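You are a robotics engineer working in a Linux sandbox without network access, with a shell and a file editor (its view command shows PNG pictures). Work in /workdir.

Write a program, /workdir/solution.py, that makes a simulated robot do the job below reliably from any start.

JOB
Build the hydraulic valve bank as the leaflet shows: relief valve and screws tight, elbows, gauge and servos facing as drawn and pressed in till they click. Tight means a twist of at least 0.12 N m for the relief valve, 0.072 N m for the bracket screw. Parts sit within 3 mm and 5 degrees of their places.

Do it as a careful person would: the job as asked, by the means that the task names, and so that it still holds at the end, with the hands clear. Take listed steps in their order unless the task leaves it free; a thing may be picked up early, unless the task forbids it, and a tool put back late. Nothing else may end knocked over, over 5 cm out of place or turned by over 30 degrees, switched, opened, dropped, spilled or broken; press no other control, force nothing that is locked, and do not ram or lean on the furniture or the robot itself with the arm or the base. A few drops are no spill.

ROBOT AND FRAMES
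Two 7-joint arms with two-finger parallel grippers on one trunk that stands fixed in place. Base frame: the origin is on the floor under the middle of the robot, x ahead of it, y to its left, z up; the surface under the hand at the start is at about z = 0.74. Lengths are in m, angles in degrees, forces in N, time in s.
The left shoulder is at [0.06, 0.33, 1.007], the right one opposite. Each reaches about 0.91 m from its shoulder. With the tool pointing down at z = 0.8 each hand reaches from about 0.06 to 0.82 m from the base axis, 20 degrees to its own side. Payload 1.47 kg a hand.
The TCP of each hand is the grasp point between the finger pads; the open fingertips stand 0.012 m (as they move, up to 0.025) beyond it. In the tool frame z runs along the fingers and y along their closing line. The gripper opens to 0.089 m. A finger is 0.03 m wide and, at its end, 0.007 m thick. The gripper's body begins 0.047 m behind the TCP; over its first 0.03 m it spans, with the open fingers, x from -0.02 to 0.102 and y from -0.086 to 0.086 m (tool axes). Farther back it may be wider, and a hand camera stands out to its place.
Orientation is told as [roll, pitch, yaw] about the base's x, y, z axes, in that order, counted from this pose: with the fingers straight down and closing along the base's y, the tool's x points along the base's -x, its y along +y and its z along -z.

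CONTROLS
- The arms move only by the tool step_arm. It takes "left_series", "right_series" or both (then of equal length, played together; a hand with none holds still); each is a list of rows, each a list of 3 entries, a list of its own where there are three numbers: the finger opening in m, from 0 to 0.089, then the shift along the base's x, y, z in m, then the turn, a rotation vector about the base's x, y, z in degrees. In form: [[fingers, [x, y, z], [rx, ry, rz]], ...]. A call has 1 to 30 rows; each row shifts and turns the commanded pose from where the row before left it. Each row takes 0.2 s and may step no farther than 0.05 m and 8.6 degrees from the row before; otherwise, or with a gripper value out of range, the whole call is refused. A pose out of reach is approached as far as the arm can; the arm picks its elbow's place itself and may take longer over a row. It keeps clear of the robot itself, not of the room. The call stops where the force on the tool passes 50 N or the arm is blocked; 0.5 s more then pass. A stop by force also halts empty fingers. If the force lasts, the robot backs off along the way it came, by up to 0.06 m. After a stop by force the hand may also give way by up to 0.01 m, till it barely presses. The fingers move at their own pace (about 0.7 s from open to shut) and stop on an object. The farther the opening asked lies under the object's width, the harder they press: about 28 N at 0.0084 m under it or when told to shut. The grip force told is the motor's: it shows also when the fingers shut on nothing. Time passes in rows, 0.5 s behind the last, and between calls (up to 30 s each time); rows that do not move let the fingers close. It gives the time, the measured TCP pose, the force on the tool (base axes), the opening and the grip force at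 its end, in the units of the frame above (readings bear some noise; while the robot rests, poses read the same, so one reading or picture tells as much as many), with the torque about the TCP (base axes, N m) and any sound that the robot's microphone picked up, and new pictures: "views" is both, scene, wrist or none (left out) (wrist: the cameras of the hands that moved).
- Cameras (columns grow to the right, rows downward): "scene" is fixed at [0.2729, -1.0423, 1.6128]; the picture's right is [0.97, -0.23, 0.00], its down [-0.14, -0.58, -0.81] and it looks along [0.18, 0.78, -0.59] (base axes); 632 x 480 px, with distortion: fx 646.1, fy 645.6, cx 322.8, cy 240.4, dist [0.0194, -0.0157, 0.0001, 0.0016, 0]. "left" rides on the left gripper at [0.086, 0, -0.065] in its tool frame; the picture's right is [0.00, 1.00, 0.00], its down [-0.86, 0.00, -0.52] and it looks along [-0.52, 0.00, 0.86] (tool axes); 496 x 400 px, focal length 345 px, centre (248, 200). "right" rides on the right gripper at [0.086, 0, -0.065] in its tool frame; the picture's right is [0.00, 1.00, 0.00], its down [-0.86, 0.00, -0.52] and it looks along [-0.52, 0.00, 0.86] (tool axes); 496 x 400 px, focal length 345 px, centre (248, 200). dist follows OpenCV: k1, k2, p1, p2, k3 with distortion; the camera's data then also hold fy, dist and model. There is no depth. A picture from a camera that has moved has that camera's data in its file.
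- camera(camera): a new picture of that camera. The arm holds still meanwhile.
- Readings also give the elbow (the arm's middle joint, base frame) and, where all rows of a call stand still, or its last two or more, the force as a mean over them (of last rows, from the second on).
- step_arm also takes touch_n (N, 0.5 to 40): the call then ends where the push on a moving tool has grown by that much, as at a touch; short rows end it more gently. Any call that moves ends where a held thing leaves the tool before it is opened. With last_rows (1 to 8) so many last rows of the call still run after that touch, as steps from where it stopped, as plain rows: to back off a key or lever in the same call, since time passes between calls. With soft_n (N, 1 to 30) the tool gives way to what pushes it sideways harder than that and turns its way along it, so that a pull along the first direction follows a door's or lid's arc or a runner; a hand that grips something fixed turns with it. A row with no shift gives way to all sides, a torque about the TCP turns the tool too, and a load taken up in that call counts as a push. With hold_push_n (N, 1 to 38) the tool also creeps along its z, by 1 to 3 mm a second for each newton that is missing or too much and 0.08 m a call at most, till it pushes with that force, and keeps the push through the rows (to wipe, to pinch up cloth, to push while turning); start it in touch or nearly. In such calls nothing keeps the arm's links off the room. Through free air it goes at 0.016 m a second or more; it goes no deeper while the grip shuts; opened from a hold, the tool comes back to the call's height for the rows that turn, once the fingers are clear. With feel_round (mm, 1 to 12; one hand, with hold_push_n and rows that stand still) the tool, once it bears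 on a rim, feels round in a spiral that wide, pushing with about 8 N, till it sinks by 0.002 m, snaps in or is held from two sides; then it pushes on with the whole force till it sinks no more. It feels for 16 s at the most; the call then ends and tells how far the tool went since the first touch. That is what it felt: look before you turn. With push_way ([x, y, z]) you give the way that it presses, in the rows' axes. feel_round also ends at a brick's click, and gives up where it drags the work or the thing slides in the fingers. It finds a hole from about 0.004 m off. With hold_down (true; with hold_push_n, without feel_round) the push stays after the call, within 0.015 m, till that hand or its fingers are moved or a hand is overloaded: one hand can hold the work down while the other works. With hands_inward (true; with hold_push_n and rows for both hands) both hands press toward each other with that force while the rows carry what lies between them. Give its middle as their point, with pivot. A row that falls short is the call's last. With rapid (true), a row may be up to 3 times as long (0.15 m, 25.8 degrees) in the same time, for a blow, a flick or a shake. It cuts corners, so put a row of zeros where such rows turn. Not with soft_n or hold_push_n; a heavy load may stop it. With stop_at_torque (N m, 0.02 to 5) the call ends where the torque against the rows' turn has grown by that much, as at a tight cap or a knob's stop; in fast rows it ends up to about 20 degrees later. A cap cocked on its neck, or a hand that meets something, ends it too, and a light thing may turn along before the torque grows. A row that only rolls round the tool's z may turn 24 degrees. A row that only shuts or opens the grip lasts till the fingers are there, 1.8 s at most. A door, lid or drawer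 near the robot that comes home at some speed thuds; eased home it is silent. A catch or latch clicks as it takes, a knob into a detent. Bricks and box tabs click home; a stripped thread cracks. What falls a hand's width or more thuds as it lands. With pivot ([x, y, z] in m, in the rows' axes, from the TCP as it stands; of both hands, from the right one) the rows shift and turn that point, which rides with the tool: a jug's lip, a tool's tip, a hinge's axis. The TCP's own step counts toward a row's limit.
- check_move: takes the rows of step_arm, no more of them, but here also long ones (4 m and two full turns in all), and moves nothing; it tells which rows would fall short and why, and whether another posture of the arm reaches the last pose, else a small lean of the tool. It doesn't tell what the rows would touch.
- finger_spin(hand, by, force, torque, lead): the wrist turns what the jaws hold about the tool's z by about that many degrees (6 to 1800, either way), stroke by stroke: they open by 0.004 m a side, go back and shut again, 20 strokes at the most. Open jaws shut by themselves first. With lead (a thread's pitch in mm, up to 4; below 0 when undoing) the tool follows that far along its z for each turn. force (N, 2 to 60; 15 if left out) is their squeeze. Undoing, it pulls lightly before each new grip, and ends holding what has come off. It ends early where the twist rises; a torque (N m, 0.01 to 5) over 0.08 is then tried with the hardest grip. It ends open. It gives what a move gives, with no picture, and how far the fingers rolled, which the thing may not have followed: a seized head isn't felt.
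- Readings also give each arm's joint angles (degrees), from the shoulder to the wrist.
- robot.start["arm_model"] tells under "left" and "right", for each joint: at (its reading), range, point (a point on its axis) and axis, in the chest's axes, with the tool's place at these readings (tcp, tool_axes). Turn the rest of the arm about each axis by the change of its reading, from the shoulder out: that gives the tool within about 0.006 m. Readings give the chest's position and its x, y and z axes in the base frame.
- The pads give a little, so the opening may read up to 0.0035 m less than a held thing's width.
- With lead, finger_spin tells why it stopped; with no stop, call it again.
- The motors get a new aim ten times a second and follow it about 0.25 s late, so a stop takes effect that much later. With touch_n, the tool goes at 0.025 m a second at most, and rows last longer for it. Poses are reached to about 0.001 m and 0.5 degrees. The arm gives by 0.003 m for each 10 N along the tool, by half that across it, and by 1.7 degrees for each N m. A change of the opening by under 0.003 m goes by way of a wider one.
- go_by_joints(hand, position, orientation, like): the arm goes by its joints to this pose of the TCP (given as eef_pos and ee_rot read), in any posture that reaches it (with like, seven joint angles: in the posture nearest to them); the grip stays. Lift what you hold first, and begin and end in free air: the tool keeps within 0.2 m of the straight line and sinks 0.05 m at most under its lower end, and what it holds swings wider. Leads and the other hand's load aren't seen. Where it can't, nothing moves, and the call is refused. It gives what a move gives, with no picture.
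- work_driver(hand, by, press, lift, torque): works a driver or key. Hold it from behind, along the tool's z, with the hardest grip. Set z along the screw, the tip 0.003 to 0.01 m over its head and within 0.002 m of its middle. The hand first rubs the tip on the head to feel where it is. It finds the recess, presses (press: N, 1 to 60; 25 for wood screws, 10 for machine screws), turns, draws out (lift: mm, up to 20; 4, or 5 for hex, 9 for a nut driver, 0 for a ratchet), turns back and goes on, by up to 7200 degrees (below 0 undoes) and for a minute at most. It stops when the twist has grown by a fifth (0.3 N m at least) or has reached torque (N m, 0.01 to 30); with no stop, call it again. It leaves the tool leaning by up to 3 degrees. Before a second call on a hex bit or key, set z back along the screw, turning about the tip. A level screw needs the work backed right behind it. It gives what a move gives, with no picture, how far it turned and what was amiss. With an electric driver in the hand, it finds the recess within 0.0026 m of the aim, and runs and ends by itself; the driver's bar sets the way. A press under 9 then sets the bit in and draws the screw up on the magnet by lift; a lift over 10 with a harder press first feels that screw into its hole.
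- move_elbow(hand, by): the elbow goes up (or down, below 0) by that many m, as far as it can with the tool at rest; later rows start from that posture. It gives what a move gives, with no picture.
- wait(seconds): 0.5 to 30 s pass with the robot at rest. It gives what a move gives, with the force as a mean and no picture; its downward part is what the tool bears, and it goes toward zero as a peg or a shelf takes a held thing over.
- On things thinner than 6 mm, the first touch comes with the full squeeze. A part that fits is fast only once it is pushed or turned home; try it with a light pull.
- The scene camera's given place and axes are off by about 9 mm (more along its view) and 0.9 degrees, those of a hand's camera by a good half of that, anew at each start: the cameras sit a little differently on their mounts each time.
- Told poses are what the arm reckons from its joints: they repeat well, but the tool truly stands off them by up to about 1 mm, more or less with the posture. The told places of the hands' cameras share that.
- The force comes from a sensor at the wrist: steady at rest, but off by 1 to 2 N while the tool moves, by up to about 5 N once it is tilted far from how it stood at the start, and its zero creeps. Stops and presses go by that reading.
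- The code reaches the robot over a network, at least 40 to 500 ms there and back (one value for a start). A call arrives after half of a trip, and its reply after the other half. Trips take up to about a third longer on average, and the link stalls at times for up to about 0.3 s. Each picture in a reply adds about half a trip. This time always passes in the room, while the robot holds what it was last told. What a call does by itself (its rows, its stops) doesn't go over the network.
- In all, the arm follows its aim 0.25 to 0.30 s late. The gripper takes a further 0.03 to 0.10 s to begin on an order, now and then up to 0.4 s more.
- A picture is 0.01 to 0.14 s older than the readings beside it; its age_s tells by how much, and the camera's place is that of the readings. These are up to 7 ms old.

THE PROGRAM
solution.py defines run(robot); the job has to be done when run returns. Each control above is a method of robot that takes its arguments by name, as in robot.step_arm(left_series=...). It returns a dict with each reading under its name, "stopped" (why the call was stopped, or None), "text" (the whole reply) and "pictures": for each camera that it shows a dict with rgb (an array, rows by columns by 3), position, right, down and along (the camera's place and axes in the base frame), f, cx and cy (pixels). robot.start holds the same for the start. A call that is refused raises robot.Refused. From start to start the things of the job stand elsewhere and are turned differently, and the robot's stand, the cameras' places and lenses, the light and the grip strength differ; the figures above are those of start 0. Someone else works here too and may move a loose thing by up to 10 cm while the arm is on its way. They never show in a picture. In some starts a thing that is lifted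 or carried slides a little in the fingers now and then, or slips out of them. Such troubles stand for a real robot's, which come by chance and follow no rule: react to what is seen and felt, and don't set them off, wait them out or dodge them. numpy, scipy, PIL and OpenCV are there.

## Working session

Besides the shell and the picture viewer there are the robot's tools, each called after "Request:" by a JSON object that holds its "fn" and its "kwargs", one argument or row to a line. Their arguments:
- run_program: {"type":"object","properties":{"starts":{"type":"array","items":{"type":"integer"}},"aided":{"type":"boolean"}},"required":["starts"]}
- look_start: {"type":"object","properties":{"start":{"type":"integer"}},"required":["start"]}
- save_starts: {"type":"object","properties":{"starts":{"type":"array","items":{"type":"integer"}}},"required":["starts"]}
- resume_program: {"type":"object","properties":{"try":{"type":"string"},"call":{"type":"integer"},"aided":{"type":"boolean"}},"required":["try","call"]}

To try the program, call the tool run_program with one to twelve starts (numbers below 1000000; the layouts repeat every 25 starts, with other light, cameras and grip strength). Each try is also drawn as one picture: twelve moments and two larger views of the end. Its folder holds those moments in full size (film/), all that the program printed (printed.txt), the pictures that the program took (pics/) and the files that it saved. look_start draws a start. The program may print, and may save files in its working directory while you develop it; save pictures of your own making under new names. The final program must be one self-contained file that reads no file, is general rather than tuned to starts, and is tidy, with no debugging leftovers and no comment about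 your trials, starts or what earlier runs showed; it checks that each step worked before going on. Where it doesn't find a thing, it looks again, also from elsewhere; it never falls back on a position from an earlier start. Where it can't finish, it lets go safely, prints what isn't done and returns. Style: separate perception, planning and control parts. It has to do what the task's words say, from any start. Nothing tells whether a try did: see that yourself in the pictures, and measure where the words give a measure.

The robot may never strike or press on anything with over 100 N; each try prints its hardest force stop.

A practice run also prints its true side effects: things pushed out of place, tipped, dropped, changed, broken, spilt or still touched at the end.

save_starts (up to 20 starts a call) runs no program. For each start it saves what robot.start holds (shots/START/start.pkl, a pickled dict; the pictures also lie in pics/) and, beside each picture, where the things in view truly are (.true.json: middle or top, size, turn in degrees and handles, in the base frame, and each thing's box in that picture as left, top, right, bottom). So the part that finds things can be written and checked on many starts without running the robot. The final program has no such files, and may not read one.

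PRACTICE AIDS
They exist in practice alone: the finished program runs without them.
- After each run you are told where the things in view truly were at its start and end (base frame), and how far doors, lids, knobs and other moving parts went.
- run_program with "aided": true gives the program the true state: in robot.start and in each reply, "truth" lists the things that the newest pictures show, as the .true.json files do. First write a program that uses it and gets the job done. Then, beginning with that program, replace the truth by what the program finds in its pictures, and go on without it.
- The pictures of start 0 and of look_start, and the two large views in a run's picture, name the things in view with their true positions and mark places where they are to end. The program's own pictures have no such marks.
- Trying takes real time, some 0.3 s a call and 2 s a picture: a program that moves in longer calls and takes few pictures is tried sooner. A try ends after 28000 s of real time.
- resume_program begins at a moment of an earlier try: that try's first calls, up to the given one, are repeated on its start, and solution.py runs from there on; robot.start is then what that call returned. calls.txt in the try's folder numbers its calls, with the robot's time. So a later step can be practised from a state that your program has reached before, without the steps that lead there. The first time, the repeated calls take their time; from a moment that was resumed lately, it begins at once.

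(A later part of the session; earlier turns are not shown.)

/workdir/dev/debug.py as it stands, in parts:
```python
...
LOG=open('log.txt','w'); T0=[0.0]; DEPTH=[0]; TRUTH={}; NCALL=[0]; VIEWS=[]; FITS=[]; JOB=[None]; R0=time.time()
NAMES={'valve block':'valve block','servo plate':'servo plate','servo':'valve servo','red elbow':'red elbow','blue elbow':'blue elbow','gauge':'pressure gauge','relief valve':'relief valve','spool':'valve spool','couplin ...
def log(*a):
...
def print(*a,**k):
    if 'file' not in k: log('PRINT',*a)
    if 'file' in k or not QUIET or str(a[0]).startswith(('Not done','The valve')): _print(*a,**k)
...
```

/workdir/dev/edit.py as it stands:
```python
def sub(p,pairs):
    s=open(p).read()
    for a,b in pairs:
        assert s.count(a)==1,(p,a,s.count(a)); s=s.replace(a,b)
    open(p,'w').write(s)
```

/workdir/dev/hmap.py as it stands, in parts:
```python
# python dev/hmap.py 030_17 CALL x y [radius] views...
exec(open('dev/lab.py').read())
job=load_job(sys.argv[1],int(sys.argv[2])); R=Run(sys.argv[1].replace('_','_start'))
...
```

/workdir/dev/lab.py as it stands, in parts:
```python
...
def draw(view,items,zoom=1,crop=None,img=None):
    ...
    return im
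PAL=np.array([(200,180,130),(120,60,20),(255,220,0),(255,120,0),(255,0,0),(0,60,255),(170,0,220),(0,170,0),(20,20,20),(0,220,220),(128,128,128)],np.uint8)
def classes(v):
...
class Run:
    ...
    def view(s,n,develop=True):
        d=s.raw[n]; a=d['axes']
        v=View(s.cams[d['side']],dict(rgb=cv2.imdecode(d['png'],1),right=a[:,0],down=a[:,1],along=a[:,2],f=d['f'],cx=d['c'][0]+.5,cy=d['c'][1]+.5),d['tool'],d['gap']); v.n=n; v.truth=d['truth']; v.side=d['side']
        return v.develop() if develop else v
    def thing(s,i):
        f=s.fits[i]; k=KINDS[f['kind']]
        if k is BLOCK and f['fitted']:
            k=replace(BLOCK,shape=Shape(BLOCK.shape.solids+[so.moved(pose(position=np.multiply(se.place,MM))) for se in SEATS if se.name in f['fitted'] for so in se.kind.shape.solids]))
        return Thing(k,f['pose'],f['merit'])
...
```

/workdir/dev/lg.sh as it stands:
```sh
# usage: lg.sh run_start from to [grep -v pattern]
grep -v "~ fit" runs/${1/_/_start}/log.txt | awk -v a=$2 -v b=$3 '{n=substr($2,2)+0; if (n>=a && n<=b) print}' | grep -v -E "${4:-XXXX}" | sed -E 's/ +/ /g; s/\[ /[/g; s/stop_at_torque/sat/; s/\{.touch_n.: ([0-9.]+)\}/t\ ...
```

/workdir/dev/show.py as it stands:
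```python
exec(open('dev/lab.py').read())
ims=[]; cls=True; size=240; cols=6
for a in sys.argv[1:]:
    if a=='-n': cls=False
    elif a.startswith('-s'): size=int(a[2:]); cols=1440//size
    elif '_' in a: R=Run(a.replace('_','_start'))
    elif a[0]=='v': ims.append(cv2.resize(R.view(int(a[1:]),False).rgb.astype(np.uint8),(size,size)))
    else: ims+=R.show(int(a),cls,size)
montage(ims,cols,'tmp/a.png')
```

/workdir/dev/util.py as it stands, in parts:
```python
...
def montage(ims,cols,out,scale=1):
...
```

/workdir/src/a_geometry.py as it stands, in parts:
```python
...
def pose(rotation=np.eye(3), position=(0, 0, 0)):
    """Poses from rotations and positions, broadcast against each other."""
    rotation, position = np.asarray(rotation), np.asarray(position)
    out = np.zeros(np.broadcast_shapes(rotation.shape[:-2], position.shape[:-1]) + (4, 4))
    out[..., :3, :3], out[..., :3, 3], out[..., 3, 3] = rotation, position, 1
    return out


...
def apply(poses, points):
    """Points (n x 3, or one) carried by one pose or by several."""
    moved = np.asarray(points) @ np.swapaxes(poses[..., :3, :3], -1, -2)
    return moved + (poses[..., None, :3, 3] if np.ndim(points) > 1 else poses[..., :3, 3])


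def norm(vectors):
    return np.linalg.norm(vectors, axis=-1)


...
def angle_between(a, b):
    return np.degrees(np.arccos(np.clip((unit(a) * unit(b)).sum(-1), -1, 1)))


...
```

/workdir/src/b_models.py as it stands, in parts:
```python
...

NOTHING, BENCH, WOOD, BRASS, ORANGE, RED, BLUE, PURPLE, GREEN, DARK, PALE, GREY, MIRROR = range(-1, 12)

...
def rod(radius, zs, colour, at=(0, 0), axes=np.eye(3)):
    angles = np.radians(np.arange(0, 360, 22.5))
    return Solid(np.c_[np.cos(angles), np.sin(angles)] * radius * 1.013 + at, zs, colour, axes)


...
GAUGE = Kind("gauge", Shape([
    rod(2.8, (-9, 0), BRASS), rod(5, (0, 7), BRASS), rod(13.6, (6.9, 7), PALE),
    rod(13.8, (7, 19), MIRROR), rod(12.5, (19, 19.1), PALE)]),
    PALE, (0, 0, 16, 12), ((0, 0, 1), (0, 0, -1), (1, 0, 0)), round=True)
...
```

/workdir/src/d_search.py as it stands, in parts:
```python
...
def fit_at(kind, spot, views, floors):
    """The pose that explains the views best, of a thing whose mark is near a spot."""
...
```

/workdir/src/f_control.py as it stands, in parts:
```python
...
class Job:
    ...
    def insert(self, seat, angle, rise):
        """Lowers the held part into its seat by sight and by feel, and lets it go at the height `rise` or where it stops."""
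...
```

View /workdir/tmp/a.png

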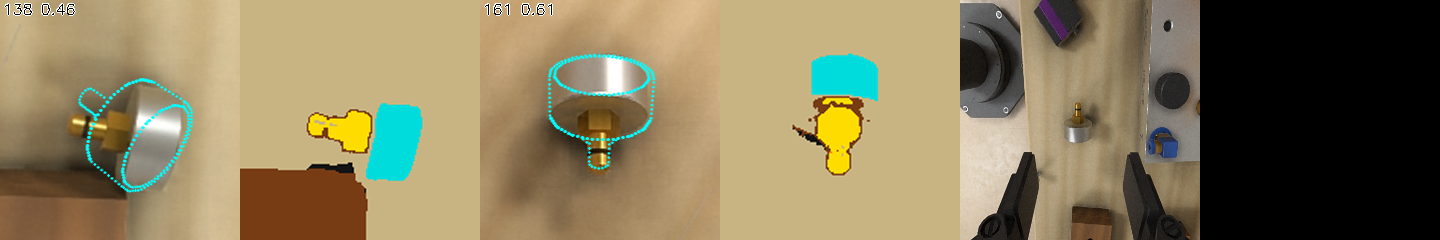

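```bash
cd /workdir && sed -n 1,34p src/c_views.py; sed -n 119,330p src/c_views.py
```

```text
# ======================================================================================
# Perception
# ======================================================================================

# Each material's log(red/green), log(green/blue) and log(brightness) against the bench's: mean, spread, share.
PALETTE = (
    (BENCH, (0.00, -0.01, 0.07), (0.023, 0.040, 0.13), 10.5),
    (BENCH, (0.03, 0.03, -0.19), (0.023, 0.038, 0.25), 1.8),
    (WOOD, (0.14, 0.08, -0.43), (0.037, 0.076, 0.33), 0.5),
    (WOOD, (0.20, 0.15, -0.39), (0.033, 0.062, 0.17), 0.9),
    (WOOD, (0.22, 0.24, -0.92), (0.039, 0.074, 0.34), 0.6),
    (BRASS, (0.09, 0.35, -0.02), (0.062, 0.194, 0.30), 0.2),
    (BRASS, (0.18, 0.68, -0.36), (0.034, 0.148, 0.21), 0.5),
    (BRASS, (0.25, 0.99, -0.53), (0.041, 0.209, 0.25), 0.3),
    (ORANGE, (0.54, 0.70, -0.65), (0.033, 0.128, 0.25), 0.4),
    (ORANGE, (0.45, 0.42, -0.36), (0.044, 0.112, 0.22), 0.6),
    (RED, (0.80, -0.18, -0.68), (0.135, 0.044, 0.17), 0.3),
    (RED, (1.05, -0.11, -0.90), (0.104, 0.046, 0.12), 0.6),
    (RED, (0.82, 0.10, -1.23), (0.158, 0.109, 0.31), 0.2),
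    (BLUE, (-0.16, -0.45, -0.55), (0.133, 0.267, 0.53), 0.1),
    (BLUE, (-0.48, -0.80, -0.40), (0.091, 0.061, 0.15), 0.9),
    (PURPLE, (0.58, -1.11, -1.04), (0.060, 0.060, 0.27), 0.8),
    (PURPLE, (0.41, -0.80, -0.88), (0.176, 0.227, 0.49), 0.2),
    (GREEN, (-0.54, 0.18, -0.31), (0.239, 0.195, 0.29), 0.2),
    (GREEN, (-1.01, 0.35, -0.33), (0.072, 0.043, 0.15), 0.8),
    (DARK, (0.02, -0.07, -1.13), (0.055, 0.164, 0.29), 0.6),
    (DARK, (-0.08, -0.24, -0.90), (0.030, 0.045, 0.20), 1.4),
    (PALE, (-0.10, -0.24, 0.29), (0.020, 0.033, 0.20), 1.9),
    (PALE, (-0.07, -0.17, -0.27), (0.028, 0.041, 0.33), 0.3),
    (GREY, (-0.09, -0.25, -0.45), (0.030, 0.045, 0.13), 0.5))
SUREST = 3.0
FAR = 9.0


class View:
    """One picture of a hand camera. Depths are counted along the camera's axis."""

    def __init__(self, camera, picture, tool, gap):
        self.camera, self.tool, self.gap = camera, tool, gap
        self.rgb = np.asarray(picture["rgb"], np.float32)
        self.told_axes = np.transpose([picture["right"], picture["down"], picture["along"]])
        self.focal, self.centre = picture["f"], np.array([picture["cx"], picture["cy"]]) - 0.5
        self.size = np.array(self.rgb.shape[1::-1])

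    def develop(self):
        """Places the view by the camera's calibration and weighs each pixel's colour."""
        self.eye = apply(self.tool, CAMERA_PLACE + self.camera.mount[:3])
        self.axes = self.told_axes @ Rotation.from_rotvec(self.camera.mount[3:]).as_matrix()
        self.free = np.pad(np.full(self.size[::-1] - 4, FAR, np.float32), 2)
        self.free = self.behind(Shape(finger_solids(self.gap)), self.tool).free
        self.falls = np.float32(self.rays(np.mgrid[:self.size[0], :self.size[1]].T)[..., 2])
        self.odds = self.colour_odds()
        return self

    def colour_odds(self):
        """Log odds of each material at each pixel, reckoned against the bench nearby."""
        def spread(image):
            small = cv2.resize(image, None, fx=0.125, fy=0.125, interpolation=cv2.INTER_AREA)
            return cv2.resize(cv2.GaussianBlur(small, (0, 0), 4), tuple(self.size))

        rgb = cv2.GaussianBlur(self.rgb, (0, 0), 0.6)
        colour = log_colour(rgb, self.camera.bench)
        like_bench = np.exp(-(colour[..., 0] / 0.06) ** 2 - (colour[..., 1] / 0.1) ** 2) * (self.free == FAR)
        level = rgb[..., 1] / self.camera.bench[1]
        usual = ((like_bench * level).sum() + 500) / (like_bench.sum() + 500)
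        light = (spread(like_bench * level) + 0.03 * usual) / (spread(like_bench) + 0.03)
        light = np.maximum(light, 0.75 * usual)
        self.colour = colour = log_colour(rgb, self.camera.bench * light[..., None].astype(np.float32))
        weights = np.full((MIRROR + 1,) + level.shape, 1e-6, np.float32)
        for material, mean, width, share in PALETTE:
            distance = (((colour - np.float32(mean)) / np.float32(width)) ** 2).sum(-1)
            weights[material] += share / np.prod(width) * (1 + distance / 8) ** -5.5
        total, greys = weights.sum(0), weights[DARK:MIRROR].sum(0)
        weights[[DARK, PALE]] += weights[GREY]
        self.shown = weights[:GREY].argmax(0).astype(np.uint8)
        weights[GREY] = greys
        odds = np.log(weights / (np.maximum(total - weights, 0) + 0.02))
        odds[GREY] += 2
        odds[MIRROR] = 0
        odds = np.clip(odds, -SUREST, SUREST)
        return np.ascontiguousarray(np.moveaxis(odds, 0, -1), np.float16)

    def copy(self):
        view = copy.copy(self)
        view.odds, view.shown = self.odds.copy(), self.shown.copy()
        return view

    def chance(self, colour):
        return 1 / (1 + np.exp(-1.5 * np.float32(self.odds[..., colour])))

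    def project(self, points):
        local = (points - self.eye) @ self.axes
        depth = np.maximum(local[..., 2], 1e-3)
        return local[..., :2] / depth[..., None] * self.focal + self.centre, depth

    def rays(self, pixels):
        return (pixels - self.centre) / self.focal @ self.axes[:, :2].T + self.axes[:, 2]

    def on_plane(self, pixels, height):
        rays = self.rays(pixels)
        return self.eye + rays * ((height - self.eye[2]) / np.minimum(rays[..., 2], -1e-3))[..., None]

    def sees(self, points):
        pixels, depth = self.project(points)
        return depth < lookup(self.free, pixels)

    def cast(self, shape, where, pixels):
        rays = self.rays(pixels.reshape(-1, 2)) @ where[:3, :3]
        depth, colour = shape.cast(apply(inverse(where), self.eye), rays)
        return depth.reshape(pixels.shape[:-1]), colour.reshape(pixels.shape[:-1])

    def frame(self, shape, where):
        """The corners of the pixel box round a body."""
        pixels = self.project(apply(where, shape.corners))[0]
        return np.clip([pixels.min(0) - 2, pixels.max(0) + 3], 0, self.size).astype(int)

    def behind(self, shape, where):
        """This view with all that a body hides left out."""
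        view = copy.copy(self)
        (left, top), (right, bottom) = self.frame(shape, where)
        if right > left and bottom > top:
            depth = self.cast(shape, where, np.mgrid[left:right:2, top:bottom:2].T + 0.5)[0]
            depth = cv2.erode(np.minimum(depth, FAR).repeat(2, 0).repeat(2, 1), np.ones((3, 3)))[:bottom - top, :right - left]
            view.free = self.free.copy()
            view.free[top:bottom, left:right] = np.minimum(self.free[top:bottom, left:right], depth)
        return view

    def drawing(self, shape, where, border):
        """A body's colours in the pixels round it, and those pixels."""
        low, high = self.frame(shape, where)
        (left, top), (right, bottom) = np.maximum(low - border, 0), np.minimum(high + border, self.size)
        stride = 1 + (right - left) * (bottom - top) // 15000
        depth, colour = (layer.repeat(stride, 0).repeat(stride, 1)[:bottom - top, :right - left] for layer in
                         self.cast(shape, where, np.mgrid[left:right:stride, top:bottom:stride].T + (stride - 1) / 2))
        return colour, np.s_[top:bottom, left:right]

    def surroundings(self, shape, where):
        """The materials that show just outside a body's outline."""
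        width = int(np.clip(2.5 * MM * self.focal / self.project(apply(where, shape.middle))[1], 3, 8))
        colour, window = self.drawing(shape, where, width)
        apart = cv2.distanceTransform(np.uint8(colour == NOTHING), cv2.DIST_L2, 3)
        return self.shown[window][(apart > width / 3) & (apart <= width) & (self.free[window] == FAR)]

    def paint_out(self, shape, where):
        """Makes the pixels that a body explains count for nothing else."""
        colour, window = self.drawing(shape, where, 5)
        shown = self.shown[window]
        for own in np.unique(colour[colour != NOTHING]):
            explained = (cv2.dilate(np.uint8(colour == own), np.ones((9, 9))) > 0) & ((shown == own) | (shown >= DARK))
            self.odds[window][explained], shown[explained] = np.r_[np.full(MIRROR, -SUREST / 2), 0], MIRROR

    def match(self, shape, where, shifts=np.zeros((1, 3)), grain=20):
        """For each shift of a body, the summed odds of its colours and the area in sight, in square mm."""
        middle = apply(where, shape.middle)
        centre, distance = self.project(middle)
        pixels = self.project(apply(where, shape.corners))[0]
        (left, top), (right, bottom) = pixels.min(0), pixels.max(0)
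        step = np.sqrt((right - left) * (bottom - top)) / grain
        pixels = np.mgrid[left + step / 2:right:step, top + step / 2:bottom:step].reshape(2, -1).T
        depth, colour = self.cast(shape, where, pixels)
        telling = (colour != NOTHING) & (colour != MIRROR)
        moved, farther = self.project(middle + shifts)
        pixels = pixels[telling] + (moved - centre)[:, None]
        seen = depth[telling] + (farther - distance)[:, None] < lookup(self.free, pixels)
        area = (step * distance / self.focal / MM) ** 2
        return (lookup(self.odds, pixels, colour[telling]) * seen).sum(1, np.float32) * area, seen.sum(1) * area

    def edge_offsets(self, shape, where, reach):
        """Points on a body's outlines, their normals in the picture, and how far off the picture has them.

        With a reach (pixels) the materials' odds tell; without, the nearest step in colour does.
        """
        distance = self.project(apply(where, shape.middle))[1]
        spacing = max(2.5 * distance / self.focal, shape.radius / 14)
        points, ways = shape.outline(apply(inverse(where), self.eye), spacing)
        points, ways = apply(where, points), ways @ where[:3, :3].T
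        pixels, depth = self.project(points)
        normals = unit(self.project(points + 1e-4 * ways)[0] - pixels)[:, ::-1] * [1, -1]
        beside = pixels[:, None] + np.array([[-0.5], [0.5]]) * normals[:, None]
        nearest, colours = self.cast(shape, where, beside)
        keep = (colours[:, 0] != colours[:, 1]) & (nearest.min(1) > depth - 4.5 * MM)
        keep &= lookup(self.free, pixels[:, None] + np.array([[-2], [2]]) * normals[:, None]).min(1) > depth - 2 * MM
        points, pixels, normals, depth = points[keep], pixels[keep], normals[keep], depth[keep]
        if not len(points):
            return points, normals, depth, depth

        def line(steps):
            return pixels[:, None] + steps[:, None] * normals[:, None]

        if reach:
            stride = max(1, reach / 4)
            steps = np.arange(-4, 5)
            colours = self.cast(shape, where, line(np.arange(-8.5, 9) * stride))[1]
            colours[colours == NOTHING] = MIRROR
            spots = line(np.arange(-4.5, 5) * stride)
            seen = lookup(self.free, spots) > depth[:, None] - 2 * MM
            score = np.transpose([(lookup(self.odds, spots, colours[:, 4 - k:14 - k]) * seen).sum(1, np.float32) for k in steps])
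            chance = np.exp((score - score.max(1, keepdims=True)) / 2)
            chance /= chance.sum(1, keepdims=True)
            offset = chance @ steps
            doubt = chance @ steps ** 2 - offset ** 2
            return points, normals, offset * stride, np.clip(1 / (doubt + 0.5) - 0.14, 0, None) / stride ** 2
        steps = np.arange(-2.5, 2.6, 0.5)
        profile = sample(self.rgb, line(np.arange(-3, 3.1, 0.5)))
        slopes = profile[:, 2:] - profile[:, :-2]
        slope = (slopes * unit(slopes[:, 3:-3].sum(1))[:, None]).sum(2)
        peak = (slope * np.exp(-(steps / 3) ** 2)).max(1)
        chance = np.clip(slope * np.exp(-(steps / 4) ** 2) - 0.55 * peak[:, None], 1e-9, None)
        return points, normals, chance @ steps / chance.sum(1), 3 * peak ** 2 / (peak ** 2 + 200)


def refine(shape, where, views, play, axes=np.eye(3), reaches=(6, 4, 4, 0, 0, 0)):
    """Draws a body's outlines onto the pictures.

    `play` tells how far it may be off along the columns of `axes` (mm) and about them (degrees).
    """
    stiffness = 1 / np.r_[np.multiply(play[:3], MM), np.radians(play[3:])] ** 2
    total = np.zeros(6)
    for reach in reaches:
        pivot = apply(where, shape.middle)
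        rows, offsets, weights = [], [], []
        for view in views:
            points, normals, offset, weight = view.edge_offsets(shape, where, reach)
            pixels, depth = view.project(points)
            slant = -((pixels - view.centre) * normals).sum(1)
            pull = np.c_[normals * view.focal, slant] @ view.axes.T / depth[:, None]
            rows.append(np.c_[pull @ axes, np.cross(points - pivot, pull) @ axes])
            offsets.append(offset)
            weights.append(weight * 0.25)
        rows, offsets, weights = np.vstack(rows), np.concatenate(offsets), np.concatenate(weights)
        step, trust = np.zeros(6), 1
        for _ in range(4):
            weighted = rows.T * weights * trust
            step = np.linalg.solve(weighted @ rows + np.diag(stiffness), weighted @ offsets - stiffness * total)
            trust = 1 / (1 + ((rows @ step - offsets) / (reach / 3 or 0.6)) ** 2)
        total += step
        rotation = Rotation.from_rotvec(axes @ step[3:]).as_matrix()
        where = pose(rotation, pivot + axes @ step[:3] - rotation @ pivot) @ where
    return where


def search(shape, poses, views, shifts, keep):
    """The poses, each at its best shift, that explain the pictures best."""
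    scores = np.array([sum(view.match(shape, where, shifts)[0] for view in views) for where in poses])
    return [shifted(poses[i], shifts[scores[i].argmax()]) for i in np.argsort(-scores.max(1))[:keep]]
```

```bash
cd /workdir && cat > tmp/e.py <<'EOF'
import sys; sys.path.insert(0,'dev')
from edit import sub
sub('src/b_models.py',[("PALE, GREY, MIRROR = range(-1, 12)","PALE, GREY, STEEL, MIRROR = range(-1, 13)"),
('''    rod(2.8, (-9, 0), BRASS), rod(5, (0, 7), BRASS), rod(13.6, (6.9, 7), PALE),
    rod(13.8, (7, 19), MIRROR), rod(12.5, (19, 19.1), PALE)]),''','''    rod(2.8, (-9, 0), BRASS), rod(5, (0, 7), BRASS), rod(13.8, (7, 19), STEEL), rod(12.5, (19, 19.1), PALE)]),''')])
sub('src/c_views.py',[("        odds[MIRROR] = 0\n","        odds[STEEL], odds[MIRROR] = np.maximum(odds[PALE], 0), 0\n")])
sub('dev/lab.py',[("(128,128,128)],np.uint8)","(128,128,128),(128,128,128),(128,128,128)],np.uint8)")])
EOF
python tmp/e.py; cat > tmp/t.py <<'EOF'
exec(open('dev/lab.py').read())
ims=[]
for name in ('030_1','028_13','030_2','030_19','030_23','030_7'):
    R=Run(name.replace('_','_start')); todo=[(i,f['views'],R.thing(i).middle) for i,f in enumerate(R.fits) if f['tag']=='fit' and f['kind']=='gauge' and f['merit']>0.4][:9]
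    for i,ns,spot in todo:
        vs=[R.view(n) for n in ns]
        tr=[x for v in vs for x in (v.truth or []) if x['name']=='pressure gauge']
        if not tr or norm(np.array(tr[0]['centre'])-spot)>0.02: continue
        t=fit_at(GAUGE,apply(R.fits[i]['pose'],np.array([0,0,.016])),vs,(0,))
        print(name,i,len(vs),f"m{t.merit:.2f} was {R.fits[i]['merit']:.2f} tilt {angle_between(t.pose[:3,2],Z):.0f} true {tr[0]['tilt']} e",(t.middle-tr[0]['centre'])*1000)
        if tr[0]['tilt']>20 and len(ims)<12:
            for v in vs[:2]: ims.append(cv2.resize(draw(v,[(GAUGE.shape,t.pose)],zoom=2,crop=(t.middle,60)),(230,230)))
montage(ims,6,'tmp/a.png')
EOF
python tmp/t.py; cat dev/ft.sh
```

```text
030_1 13 3 m0.89 was 0.99 tilt 0 true 0 e [ 1.42  0.9  -0.84]
030_1 134 2 m0.89 was 0.98 tilt 0 true 0 e [-0.25 -0.17 -1.57]
030_1 137 2 m0.79 was 0.73 tilt 90 true 92 e [-0.95 -0.17 -0.59]
030_1 138 2 m0.76 was 0.46 tilt 90 true 92 e [-0.75  0.2  -0.95]
030_1 140 2 m0.79 was 0.43 tilt 91 true 92 e [-0.47  0.62 -1.53]
030_1 142 2 m0.80 was 0.82 tilt 180 true 180 e [-0.67  0.84 -0.27]
030_1 145 2 m0.70 was 0.40 tilt 90 true 92 e [ 1.16 -0.97 -0.02]
030_1 157 4 m0.68 was 0.44 tilt 90 true 92 e [ 2.74 -0.98 -0.4 ]
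028_13 14 4 m0.89 was 0.98 tilt 0 true 0 e [ 0.86 -1.3  -0.59]
028_13 132 1 m0.76 was 0.78 tilt 180 true 180 e [ 0.61  0.34 -0.02]
028_13 133 2 m0.73 was 0.67 tilt 180 true 180 e [ 0.92  0.13 -0.16]
028_13 136 2 m0.73 was 0.45 tilt 91 true 92 e [ 0.32 -0.56 -0.01]
030_2 13 1 m0.91 was 0.96 tilt 0 true 0 e [1.34 0.34 0.02]
030_2 147 2 m0.82 was 0.86 tilt 0 true 0 e [-0.13  1.18 -0.63]
030_19 13 3 m0.88 was 0.97 tilt 0 true 0 e [-0.36  1.03 -0.47]
030_19 131 2 m0.91 was 0.97 tilt 0 true 0 e [0.43 0.65 0.01]
030_23 13 2 m0.87 was 0.98 tilt 0 true 0 e [1.68 0.38 0.11]
030_23 152 2 m0.91 was 0.98 tilt 0 true 0 e [ 0.92 -0.51 -0.33]
030_7 13 4 m0.89 was 0.99 tilt 0 true 0 e [ 0.81  0.3  -0.7 ]
030_7 140 2 m0.87 was 0.98 tilt 0 true 0 e [-0.55  0.95 -0.15]
export OMP_NUM_THREADS=1 OPENBLAS_NUM_THREADS=1; python dev/findtest.py 0 4 8 11 12 13 14 > tmp/o1 & python dev/findtest.py 15 16 17 19 20 23 24 > tmp/o2; wait; cat tmp/o1 tmp/o2 | sed 's/(e[0-4],t-\?[0-8])//g; s/0\././g'; python -c "
import cv2,numpy as np
cv2.imwrite('tmp/a.png',np.vstack([cv2.imread('tmp/f0.png'),cv2.imread('tmp/f15.png')]))"
```

View /workdir/tmp/a.png

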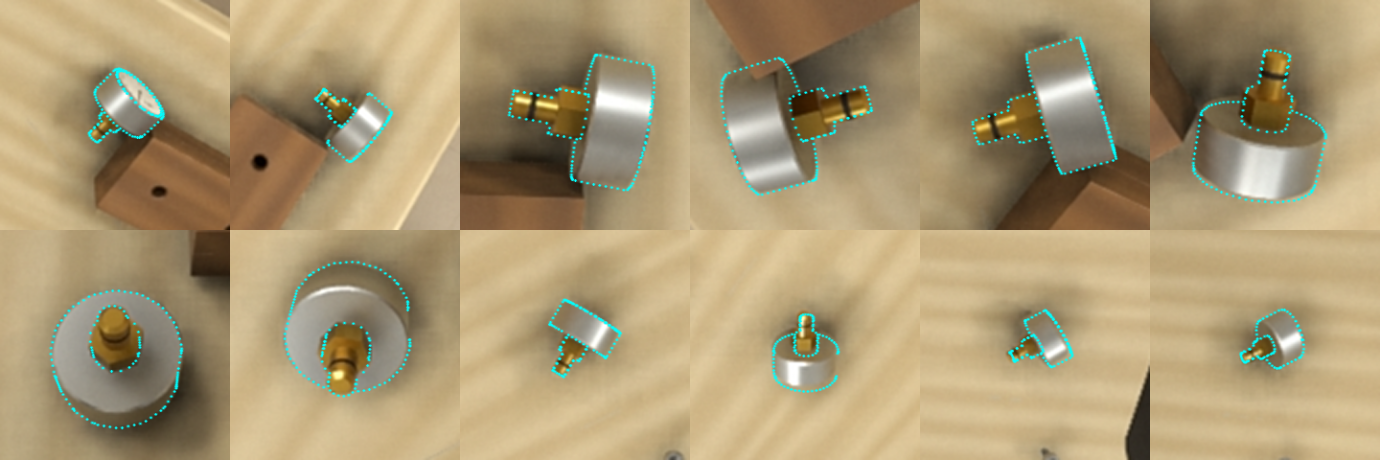

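```bash
cd /workdir && W=175 bash dev/lg.sh 030_7 820 1010 "moved|travel|HELD|follow .* valve block|step t[46]|~ follow|park" | cut -d' ' -f3- | head -70
```

```text
. step t4 [531.5 9.5 843.5] f [1.2 1. 0.2] tz0.03 gap30.0 g27.9 j7 59.7 
. step t4 [531.6 9.2 838. ] f [1.2 1.2 -0.2] tz0.03 gap30.0 g27.7 j7 58.7 
. step t4 [531.1 8.5 836.3] f [1.3 0.7 -0.1] tz0.01 gap30.0 g28.0 j7 59.4 
. step t3 [531.1 9.8 827.4] f [0.5 1.5 1.6] tz0.03 gap30.0 g27.9 j7 58.8 
check servo 3
~ seated 254 (v834, v836) servo m0.70 [518.3 -5.1 801. ] yaw-127.8 up[0 0 100] e[-1.7 -0.1 1.6] tyaw-128.0 tilt0
off [-0.6 -1.7 2.3]
= find_placed -0.413 
fasten servo 3 -0
= last_grip (left [518.3 -5.1 827.8] tilt0 q[32 28 5 103 -3 49 -90], hold w29 slant0 [0. 0. 26.8], -0) 
~ seated 256 (v839) servo m0.52 [518. -6.2 800.5] yaw-128.2 up[0 0 100] e[-2. -1.2 1.1] tyaw-128.0 tilt0
off [0.4 -0.9 3. ]
= find_placed 0.1384 
. step t6 [518.5 -5.6 842.7] f [1.3 0.6 -0.2] tz0.01 gap36.0 g0.0 j7 -90.0 
. step t4 [517.6 -6.8 827.6] f [1.2 0.9 -0.1] tz0.01 gap36.0 g0.2 j7 -89.7 
. step t4 [517.9 -5.7 826.9] f [1.1 0.8 -0.2] tz0.0 gap36.0 g0.1 j7 -89.8 
. step t14 [518.6 -6.3 826.4] f [1. 0.8 0.4] tz0.04 gap30.0 g28.3 j7 -89.9 heard: snap|stopped in row 10: TOUCH
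check servo 3
~ seated 258 (v847) servo m0.39 [518.4 -5.8 799.4] yaw-129.2 up[0 0 100] e[-1.6 -0.8 1. ] tyaw-128.0 tilt0
off [0.2 -0.9 1.2]
= find_placed None 
~ seated 260 (v847, v850) servo m0.57 [518.9 -5.7 798.5] yaw-128.5 up[0 0 100] e[-1.1 -0.7 0.1] tyaw-128.0 tilt0
off [-0.1 -0.4 0.7]
= find_placed 0.4333 
fill servo 2
examine servo m0.80 [547.9 352. 747.4] yaw-15.6 up[-100 0 0] e[1.4 -1.9 0.4] tyaw-163.0 tilt90
= search (servo m0.85 [546.8 352.3 746.5] yaw2.6 up[-100 0 1] e[0.2 -1.6 -0.5] tyaw-163.0 tilt90) 
pick servo m0.85 [546.8 352.3 746.5] yaw2.6 up[-100 0 1] e[0.2 -1.6 -0.5] tyaw-163.0 tilt90 servo 2
= grasp (left [569.1 359.2 766.3] tilt0 q[-3 25 0 120 0 35 14], hold w29 slant90 [-23.5 -0. 19.7]) 
. step t6 [569.8 359.2 782.1] f [0.9 0.9 -0.2] tz0.0 gap36.0 g0.2 j7 13.2 
. step t4 [569.2 359.7 766.4] f [0.9 1.2 0. ] tz0.0 gap36.0 g0.1 j7 13.1 
= seating None 
lay_down servo 2
= laying [534.6 314.6 747.4] up[-100 0 0] 
. step t4 [546.3 334.6 772.9] f [1.2 1.1 -0.3] tz0.01 gap30.0 g27.8 j7 59.0 
. step t2.5 [546.5 334.8 766.4] f [1.2 1. 0.4] tz0.01 gap30.0 g27.6 j7 58.9 stopped in row 6: TOUCH
examine servo m0.00 [534.6 314.6 747.4] yaw60.0 up[-100 0 0] e[-13.6 -36.2 -44.6] tyaw104.0 tilt90
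= search (servo m0.87 [535.3 314.1 747.1] yaw-66.7 up[100 0 0] e[1.1 -0.8 0.1] tyaw-121.0 tilt90) 
pick servo m0.87 [535.3 314.1 747.1] yaw-66.7 up[100 0 0] e[1.1 -0.8 0.1] tyaw-121.0 tilt90 servo 2
= grasp (left [545.6 331.7 765.3] tilt0 q[0 22 0 125 -1 33 -120], hold w29 slant90 [20.5 -0. 18.2]) 
. step t6 [544.5 331.1 781.2] f [1.2 0.6 0.2] tz0.02 gap36.0 g0.0 j7 -118.1 
. step t4 [544.1 332. 764.9] f [0.9 0.6 0.7] tz0.01 gap36.0 g0.0 j7 -118.0 
. step t4 [545.4 331.8 765.5] f [0.8 0.3 -0.2] tz0.0 gap36.0 g0.0 j7 -118.9 
= seating None 
lay_down servo 2
= laying [549.4 318.6 747.4] up[100 0 0] 
. step t4 [531.4 329.8 772. ] f [1.3 0.7 -0.1] tz0.0 gap30.0 g28.0 j7 -29.9 
. step t2.5 [531.3 329.3 765.6] f [1.1 0.4 0.4] tz0.0 gap30.0 g27.7 j7 -29.9 stopped in row 7: TOUCH
examine servo m0.00 [549.4 318.6 747.4] yaw-30.0 up[100 0 0] e[9.2 2.4 -45.6] tyaw-12.0 tilt90
= search (servo m0.85 [549. 319. 747.8] yaw-41.2 up[-100 0 0] e[-0.1 -1.2 0.8] tyaw-31.0 tilt90) 
pick servo m0.85 [549. 319. 747.8] yaw-41.2 up[-100 0 0] e[-0.1 -1.2 0.8] tyaw-31.0 tilt90 servo 2
= grasp (left [523.7 333.7 766. ] tilt65 q[-33 50 5 142 -54 -68 -14], hold w29 slant25 [-4.2 -0. 34.2]) 
. step t6 [523.7 333.2 782.5] f [1.6 0.8 0.3] tz-0.16 gap36.0 g0.1 j7 -12.3 
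. step t4 [524. 333.3 765.7] f [1.5 0.8 -0.2] tz-0.16 gap36.0 g0.1 j7 -14.0 
= seating (0, 0.0015) 
insert servo 2 0 0.0015
. step t4 [553.1 35.8 845.7] f [1.3 0.4 -0.4] tz-0.02 gap30.0 g27.9 j7 61.3 
. step t4 [551.6 36.7 838. ] f [1.2 1. -0.2] tz0.02 gap30.0 g28.1 j7 60.5 
. step t4 [552.2 35.4 837.3] f [1.2 0.4 -0.4] tz-0.01 gap30.0 g27.7 j7 60.9 
. step t3 [552.8 35.4 834.7] f [1.5 0.7 0.1] tz-0.04 gap30.0 g27.7 j7 60.8 stopped in row 5: TOUCH
. step t3 [552.9 35.3 834.6] f [1.3 0.8 0.1] tz-0.02 gap30.0 g28.0 j7 60.8 stopped in row 3: TOUCH
. step {'hold_push_n': 5, 'feel_round': 4, 'push_way': [0, 0, -1]} [551.3 35.7 827.5] f [-1. 2.2 1.9] tz-0.03 gap30.0 g27.9 j7 60.4 the left tool went since the fi
check servo 2
~ seated 277 (v918) servo m0.66 [540.7 22.2 798.6] yaw-128.7 up[0 0 100] e[0.7 0.2 0.2] tyaw-128.0 tilt0
off [-0. -0.1 0.2]
= find_placed 0.3551 
fasten servo 2 0
= last_grip (left [540.7 22.2 825.4] tilt0 q[29 29 4 103 -3 49 -94], hold w29 slant0 [0. -0. 26.8], 0) 
~ seated 279 (v920) servo m0.51 [539.7 21.6 797.6] yaw-128.9 up[0 0 100] e[-0.3 -0.4 -0.8] tyaw-128.0 tilt0
off [0.4 -0.1 0.4]
```

```bash
cd /workdir && W=175 bash dev/lg.sh 030_7 921 1010 "moved|travel|follow .* valve block|step t[46]|park" | cut -d' ' -f2- | grep -v "~ follow" | tail -32; python dev/show.py 030_7 254 256 258 277 279 -s240
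```

```text
#945 examine servo m0.00 [536.6 314.6 747.4] yaw60.0 up[-100 0 0] e[-194.6 -11.2 -44.6] tyaw-29.0 tilt90
#950 = search (servo m0.88 [536.2 313.4 747.3] yaw-113.9 up[100 0 0] e[0. -0.4 0.3] tyaw-120.0 tilt90) 
#950 pick servo m0.88 [536.2 313.4 747.3] yaw-113.9 up[100 0 0] e[0. -0.4 0.3] tyaw-120.0 tilt90 servo 1
#950 = grasp (left [549.8 337.4 766.7] tilt60 q[-24 57 7 77 31 95 -148], hold w29 slant30 [-3. -0. 33.6]) 
#955 . step t6 [549. 335.7 781.7] f [1.6 0.7 0. ] tz-0.03 gap36.0 g0.1 j7 -146.3 
#956 . step t4 [549. 337.8 766.5] f [1.4 0.3 0. ] tz-0.03 gap36.0 g0.1 j7 -147.3 
#957 . step t4 [549.8 337.3 766.7] f [1.2 0.6 0. ] tz0.01 gap36.0 g0.0 j7 -146.7 
#960 HELD kept [100 -1 0] e[-0.9 -1.1 -0.2] tyaw-16.0 tilt90
#960 = seating (0, 0.003) 
#960 insert servo 1 0 0.003
#964 HELD kept [0 0 100] e[-0.3 -0.7 0.1] tyaw52.0 tilt0
#965 . step t4 [550.5 35. 846.8] f [1.6 0.2 0.1] tz0.09 gap30.0 g28.1 j7 -64.0 
#966 HELD kept [0 0 100] e[-0.4 -0.9 0.2] tyaw51.0 tilt0
#967 . step t4 [550.3 34.8 841.6] f [1.5 0.3 -0.2] tz0.09 gap30.0 g27.5 j7 -62.9 
#968 HELD kept [-1 0 100] e[0.4 -0.9 0.2] tyaw52.0 tilt0
#969 . step t4 [550.2 34.6 837.9] f [1.3 0.7 -0.2] tz0.05 gap30.0 g27.6 j7 -63.0 
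#970 . step t3 [550.4 35.1 833.9] f [2.1 1. -0.2] tz0.09 gap30.0 g28.3 j7 -62.7 stopped in row 5: TOUCH
#971 . step t3 [550.6 35.2 833.4] f [1.6 1.4 -0.1] tz0.06 gap30.0 g27.5 j7 -62.7 stopped in row 3: TOUCH
#973 check servo 1
#983 ~ seated 295 (v980, v983) servo m0.67 [563.4 48.8 800.9] yaw51.9 up[0 0 100] e[0.4 -2.2 1.5] tyaw52.0 tilt0
#983 off [0. 1. 2.4]
#983 = find_placed 179.3 
#983 PRINT servo 1: the servo 1 sits askew
#983 pick servo m0.00 [563.4 48.8 800.9] yaw51.9 up[0 0 100] e[0.4 -2.2 1.5] tyaw52.0 tilt0 servo 1
#983 = grasp (left [565.2 51.2 830.3] tilt10 q[23 31 4 98 10 54 -108], hold w29 slant10 [-2.2 -0. 29.5]) 
#986 PRINT servo 1: the servo is not where it was
#986 examine servo m0.00 [563.4 48.8 800.9] yaw51.9 up[0 0 100] e[0.4 -2.2 1.5] tyaw52.0 tilt0
#992 = search () 
#992 look_for servo
#996 = search () 
#996 look_for servo
#996 survey
```

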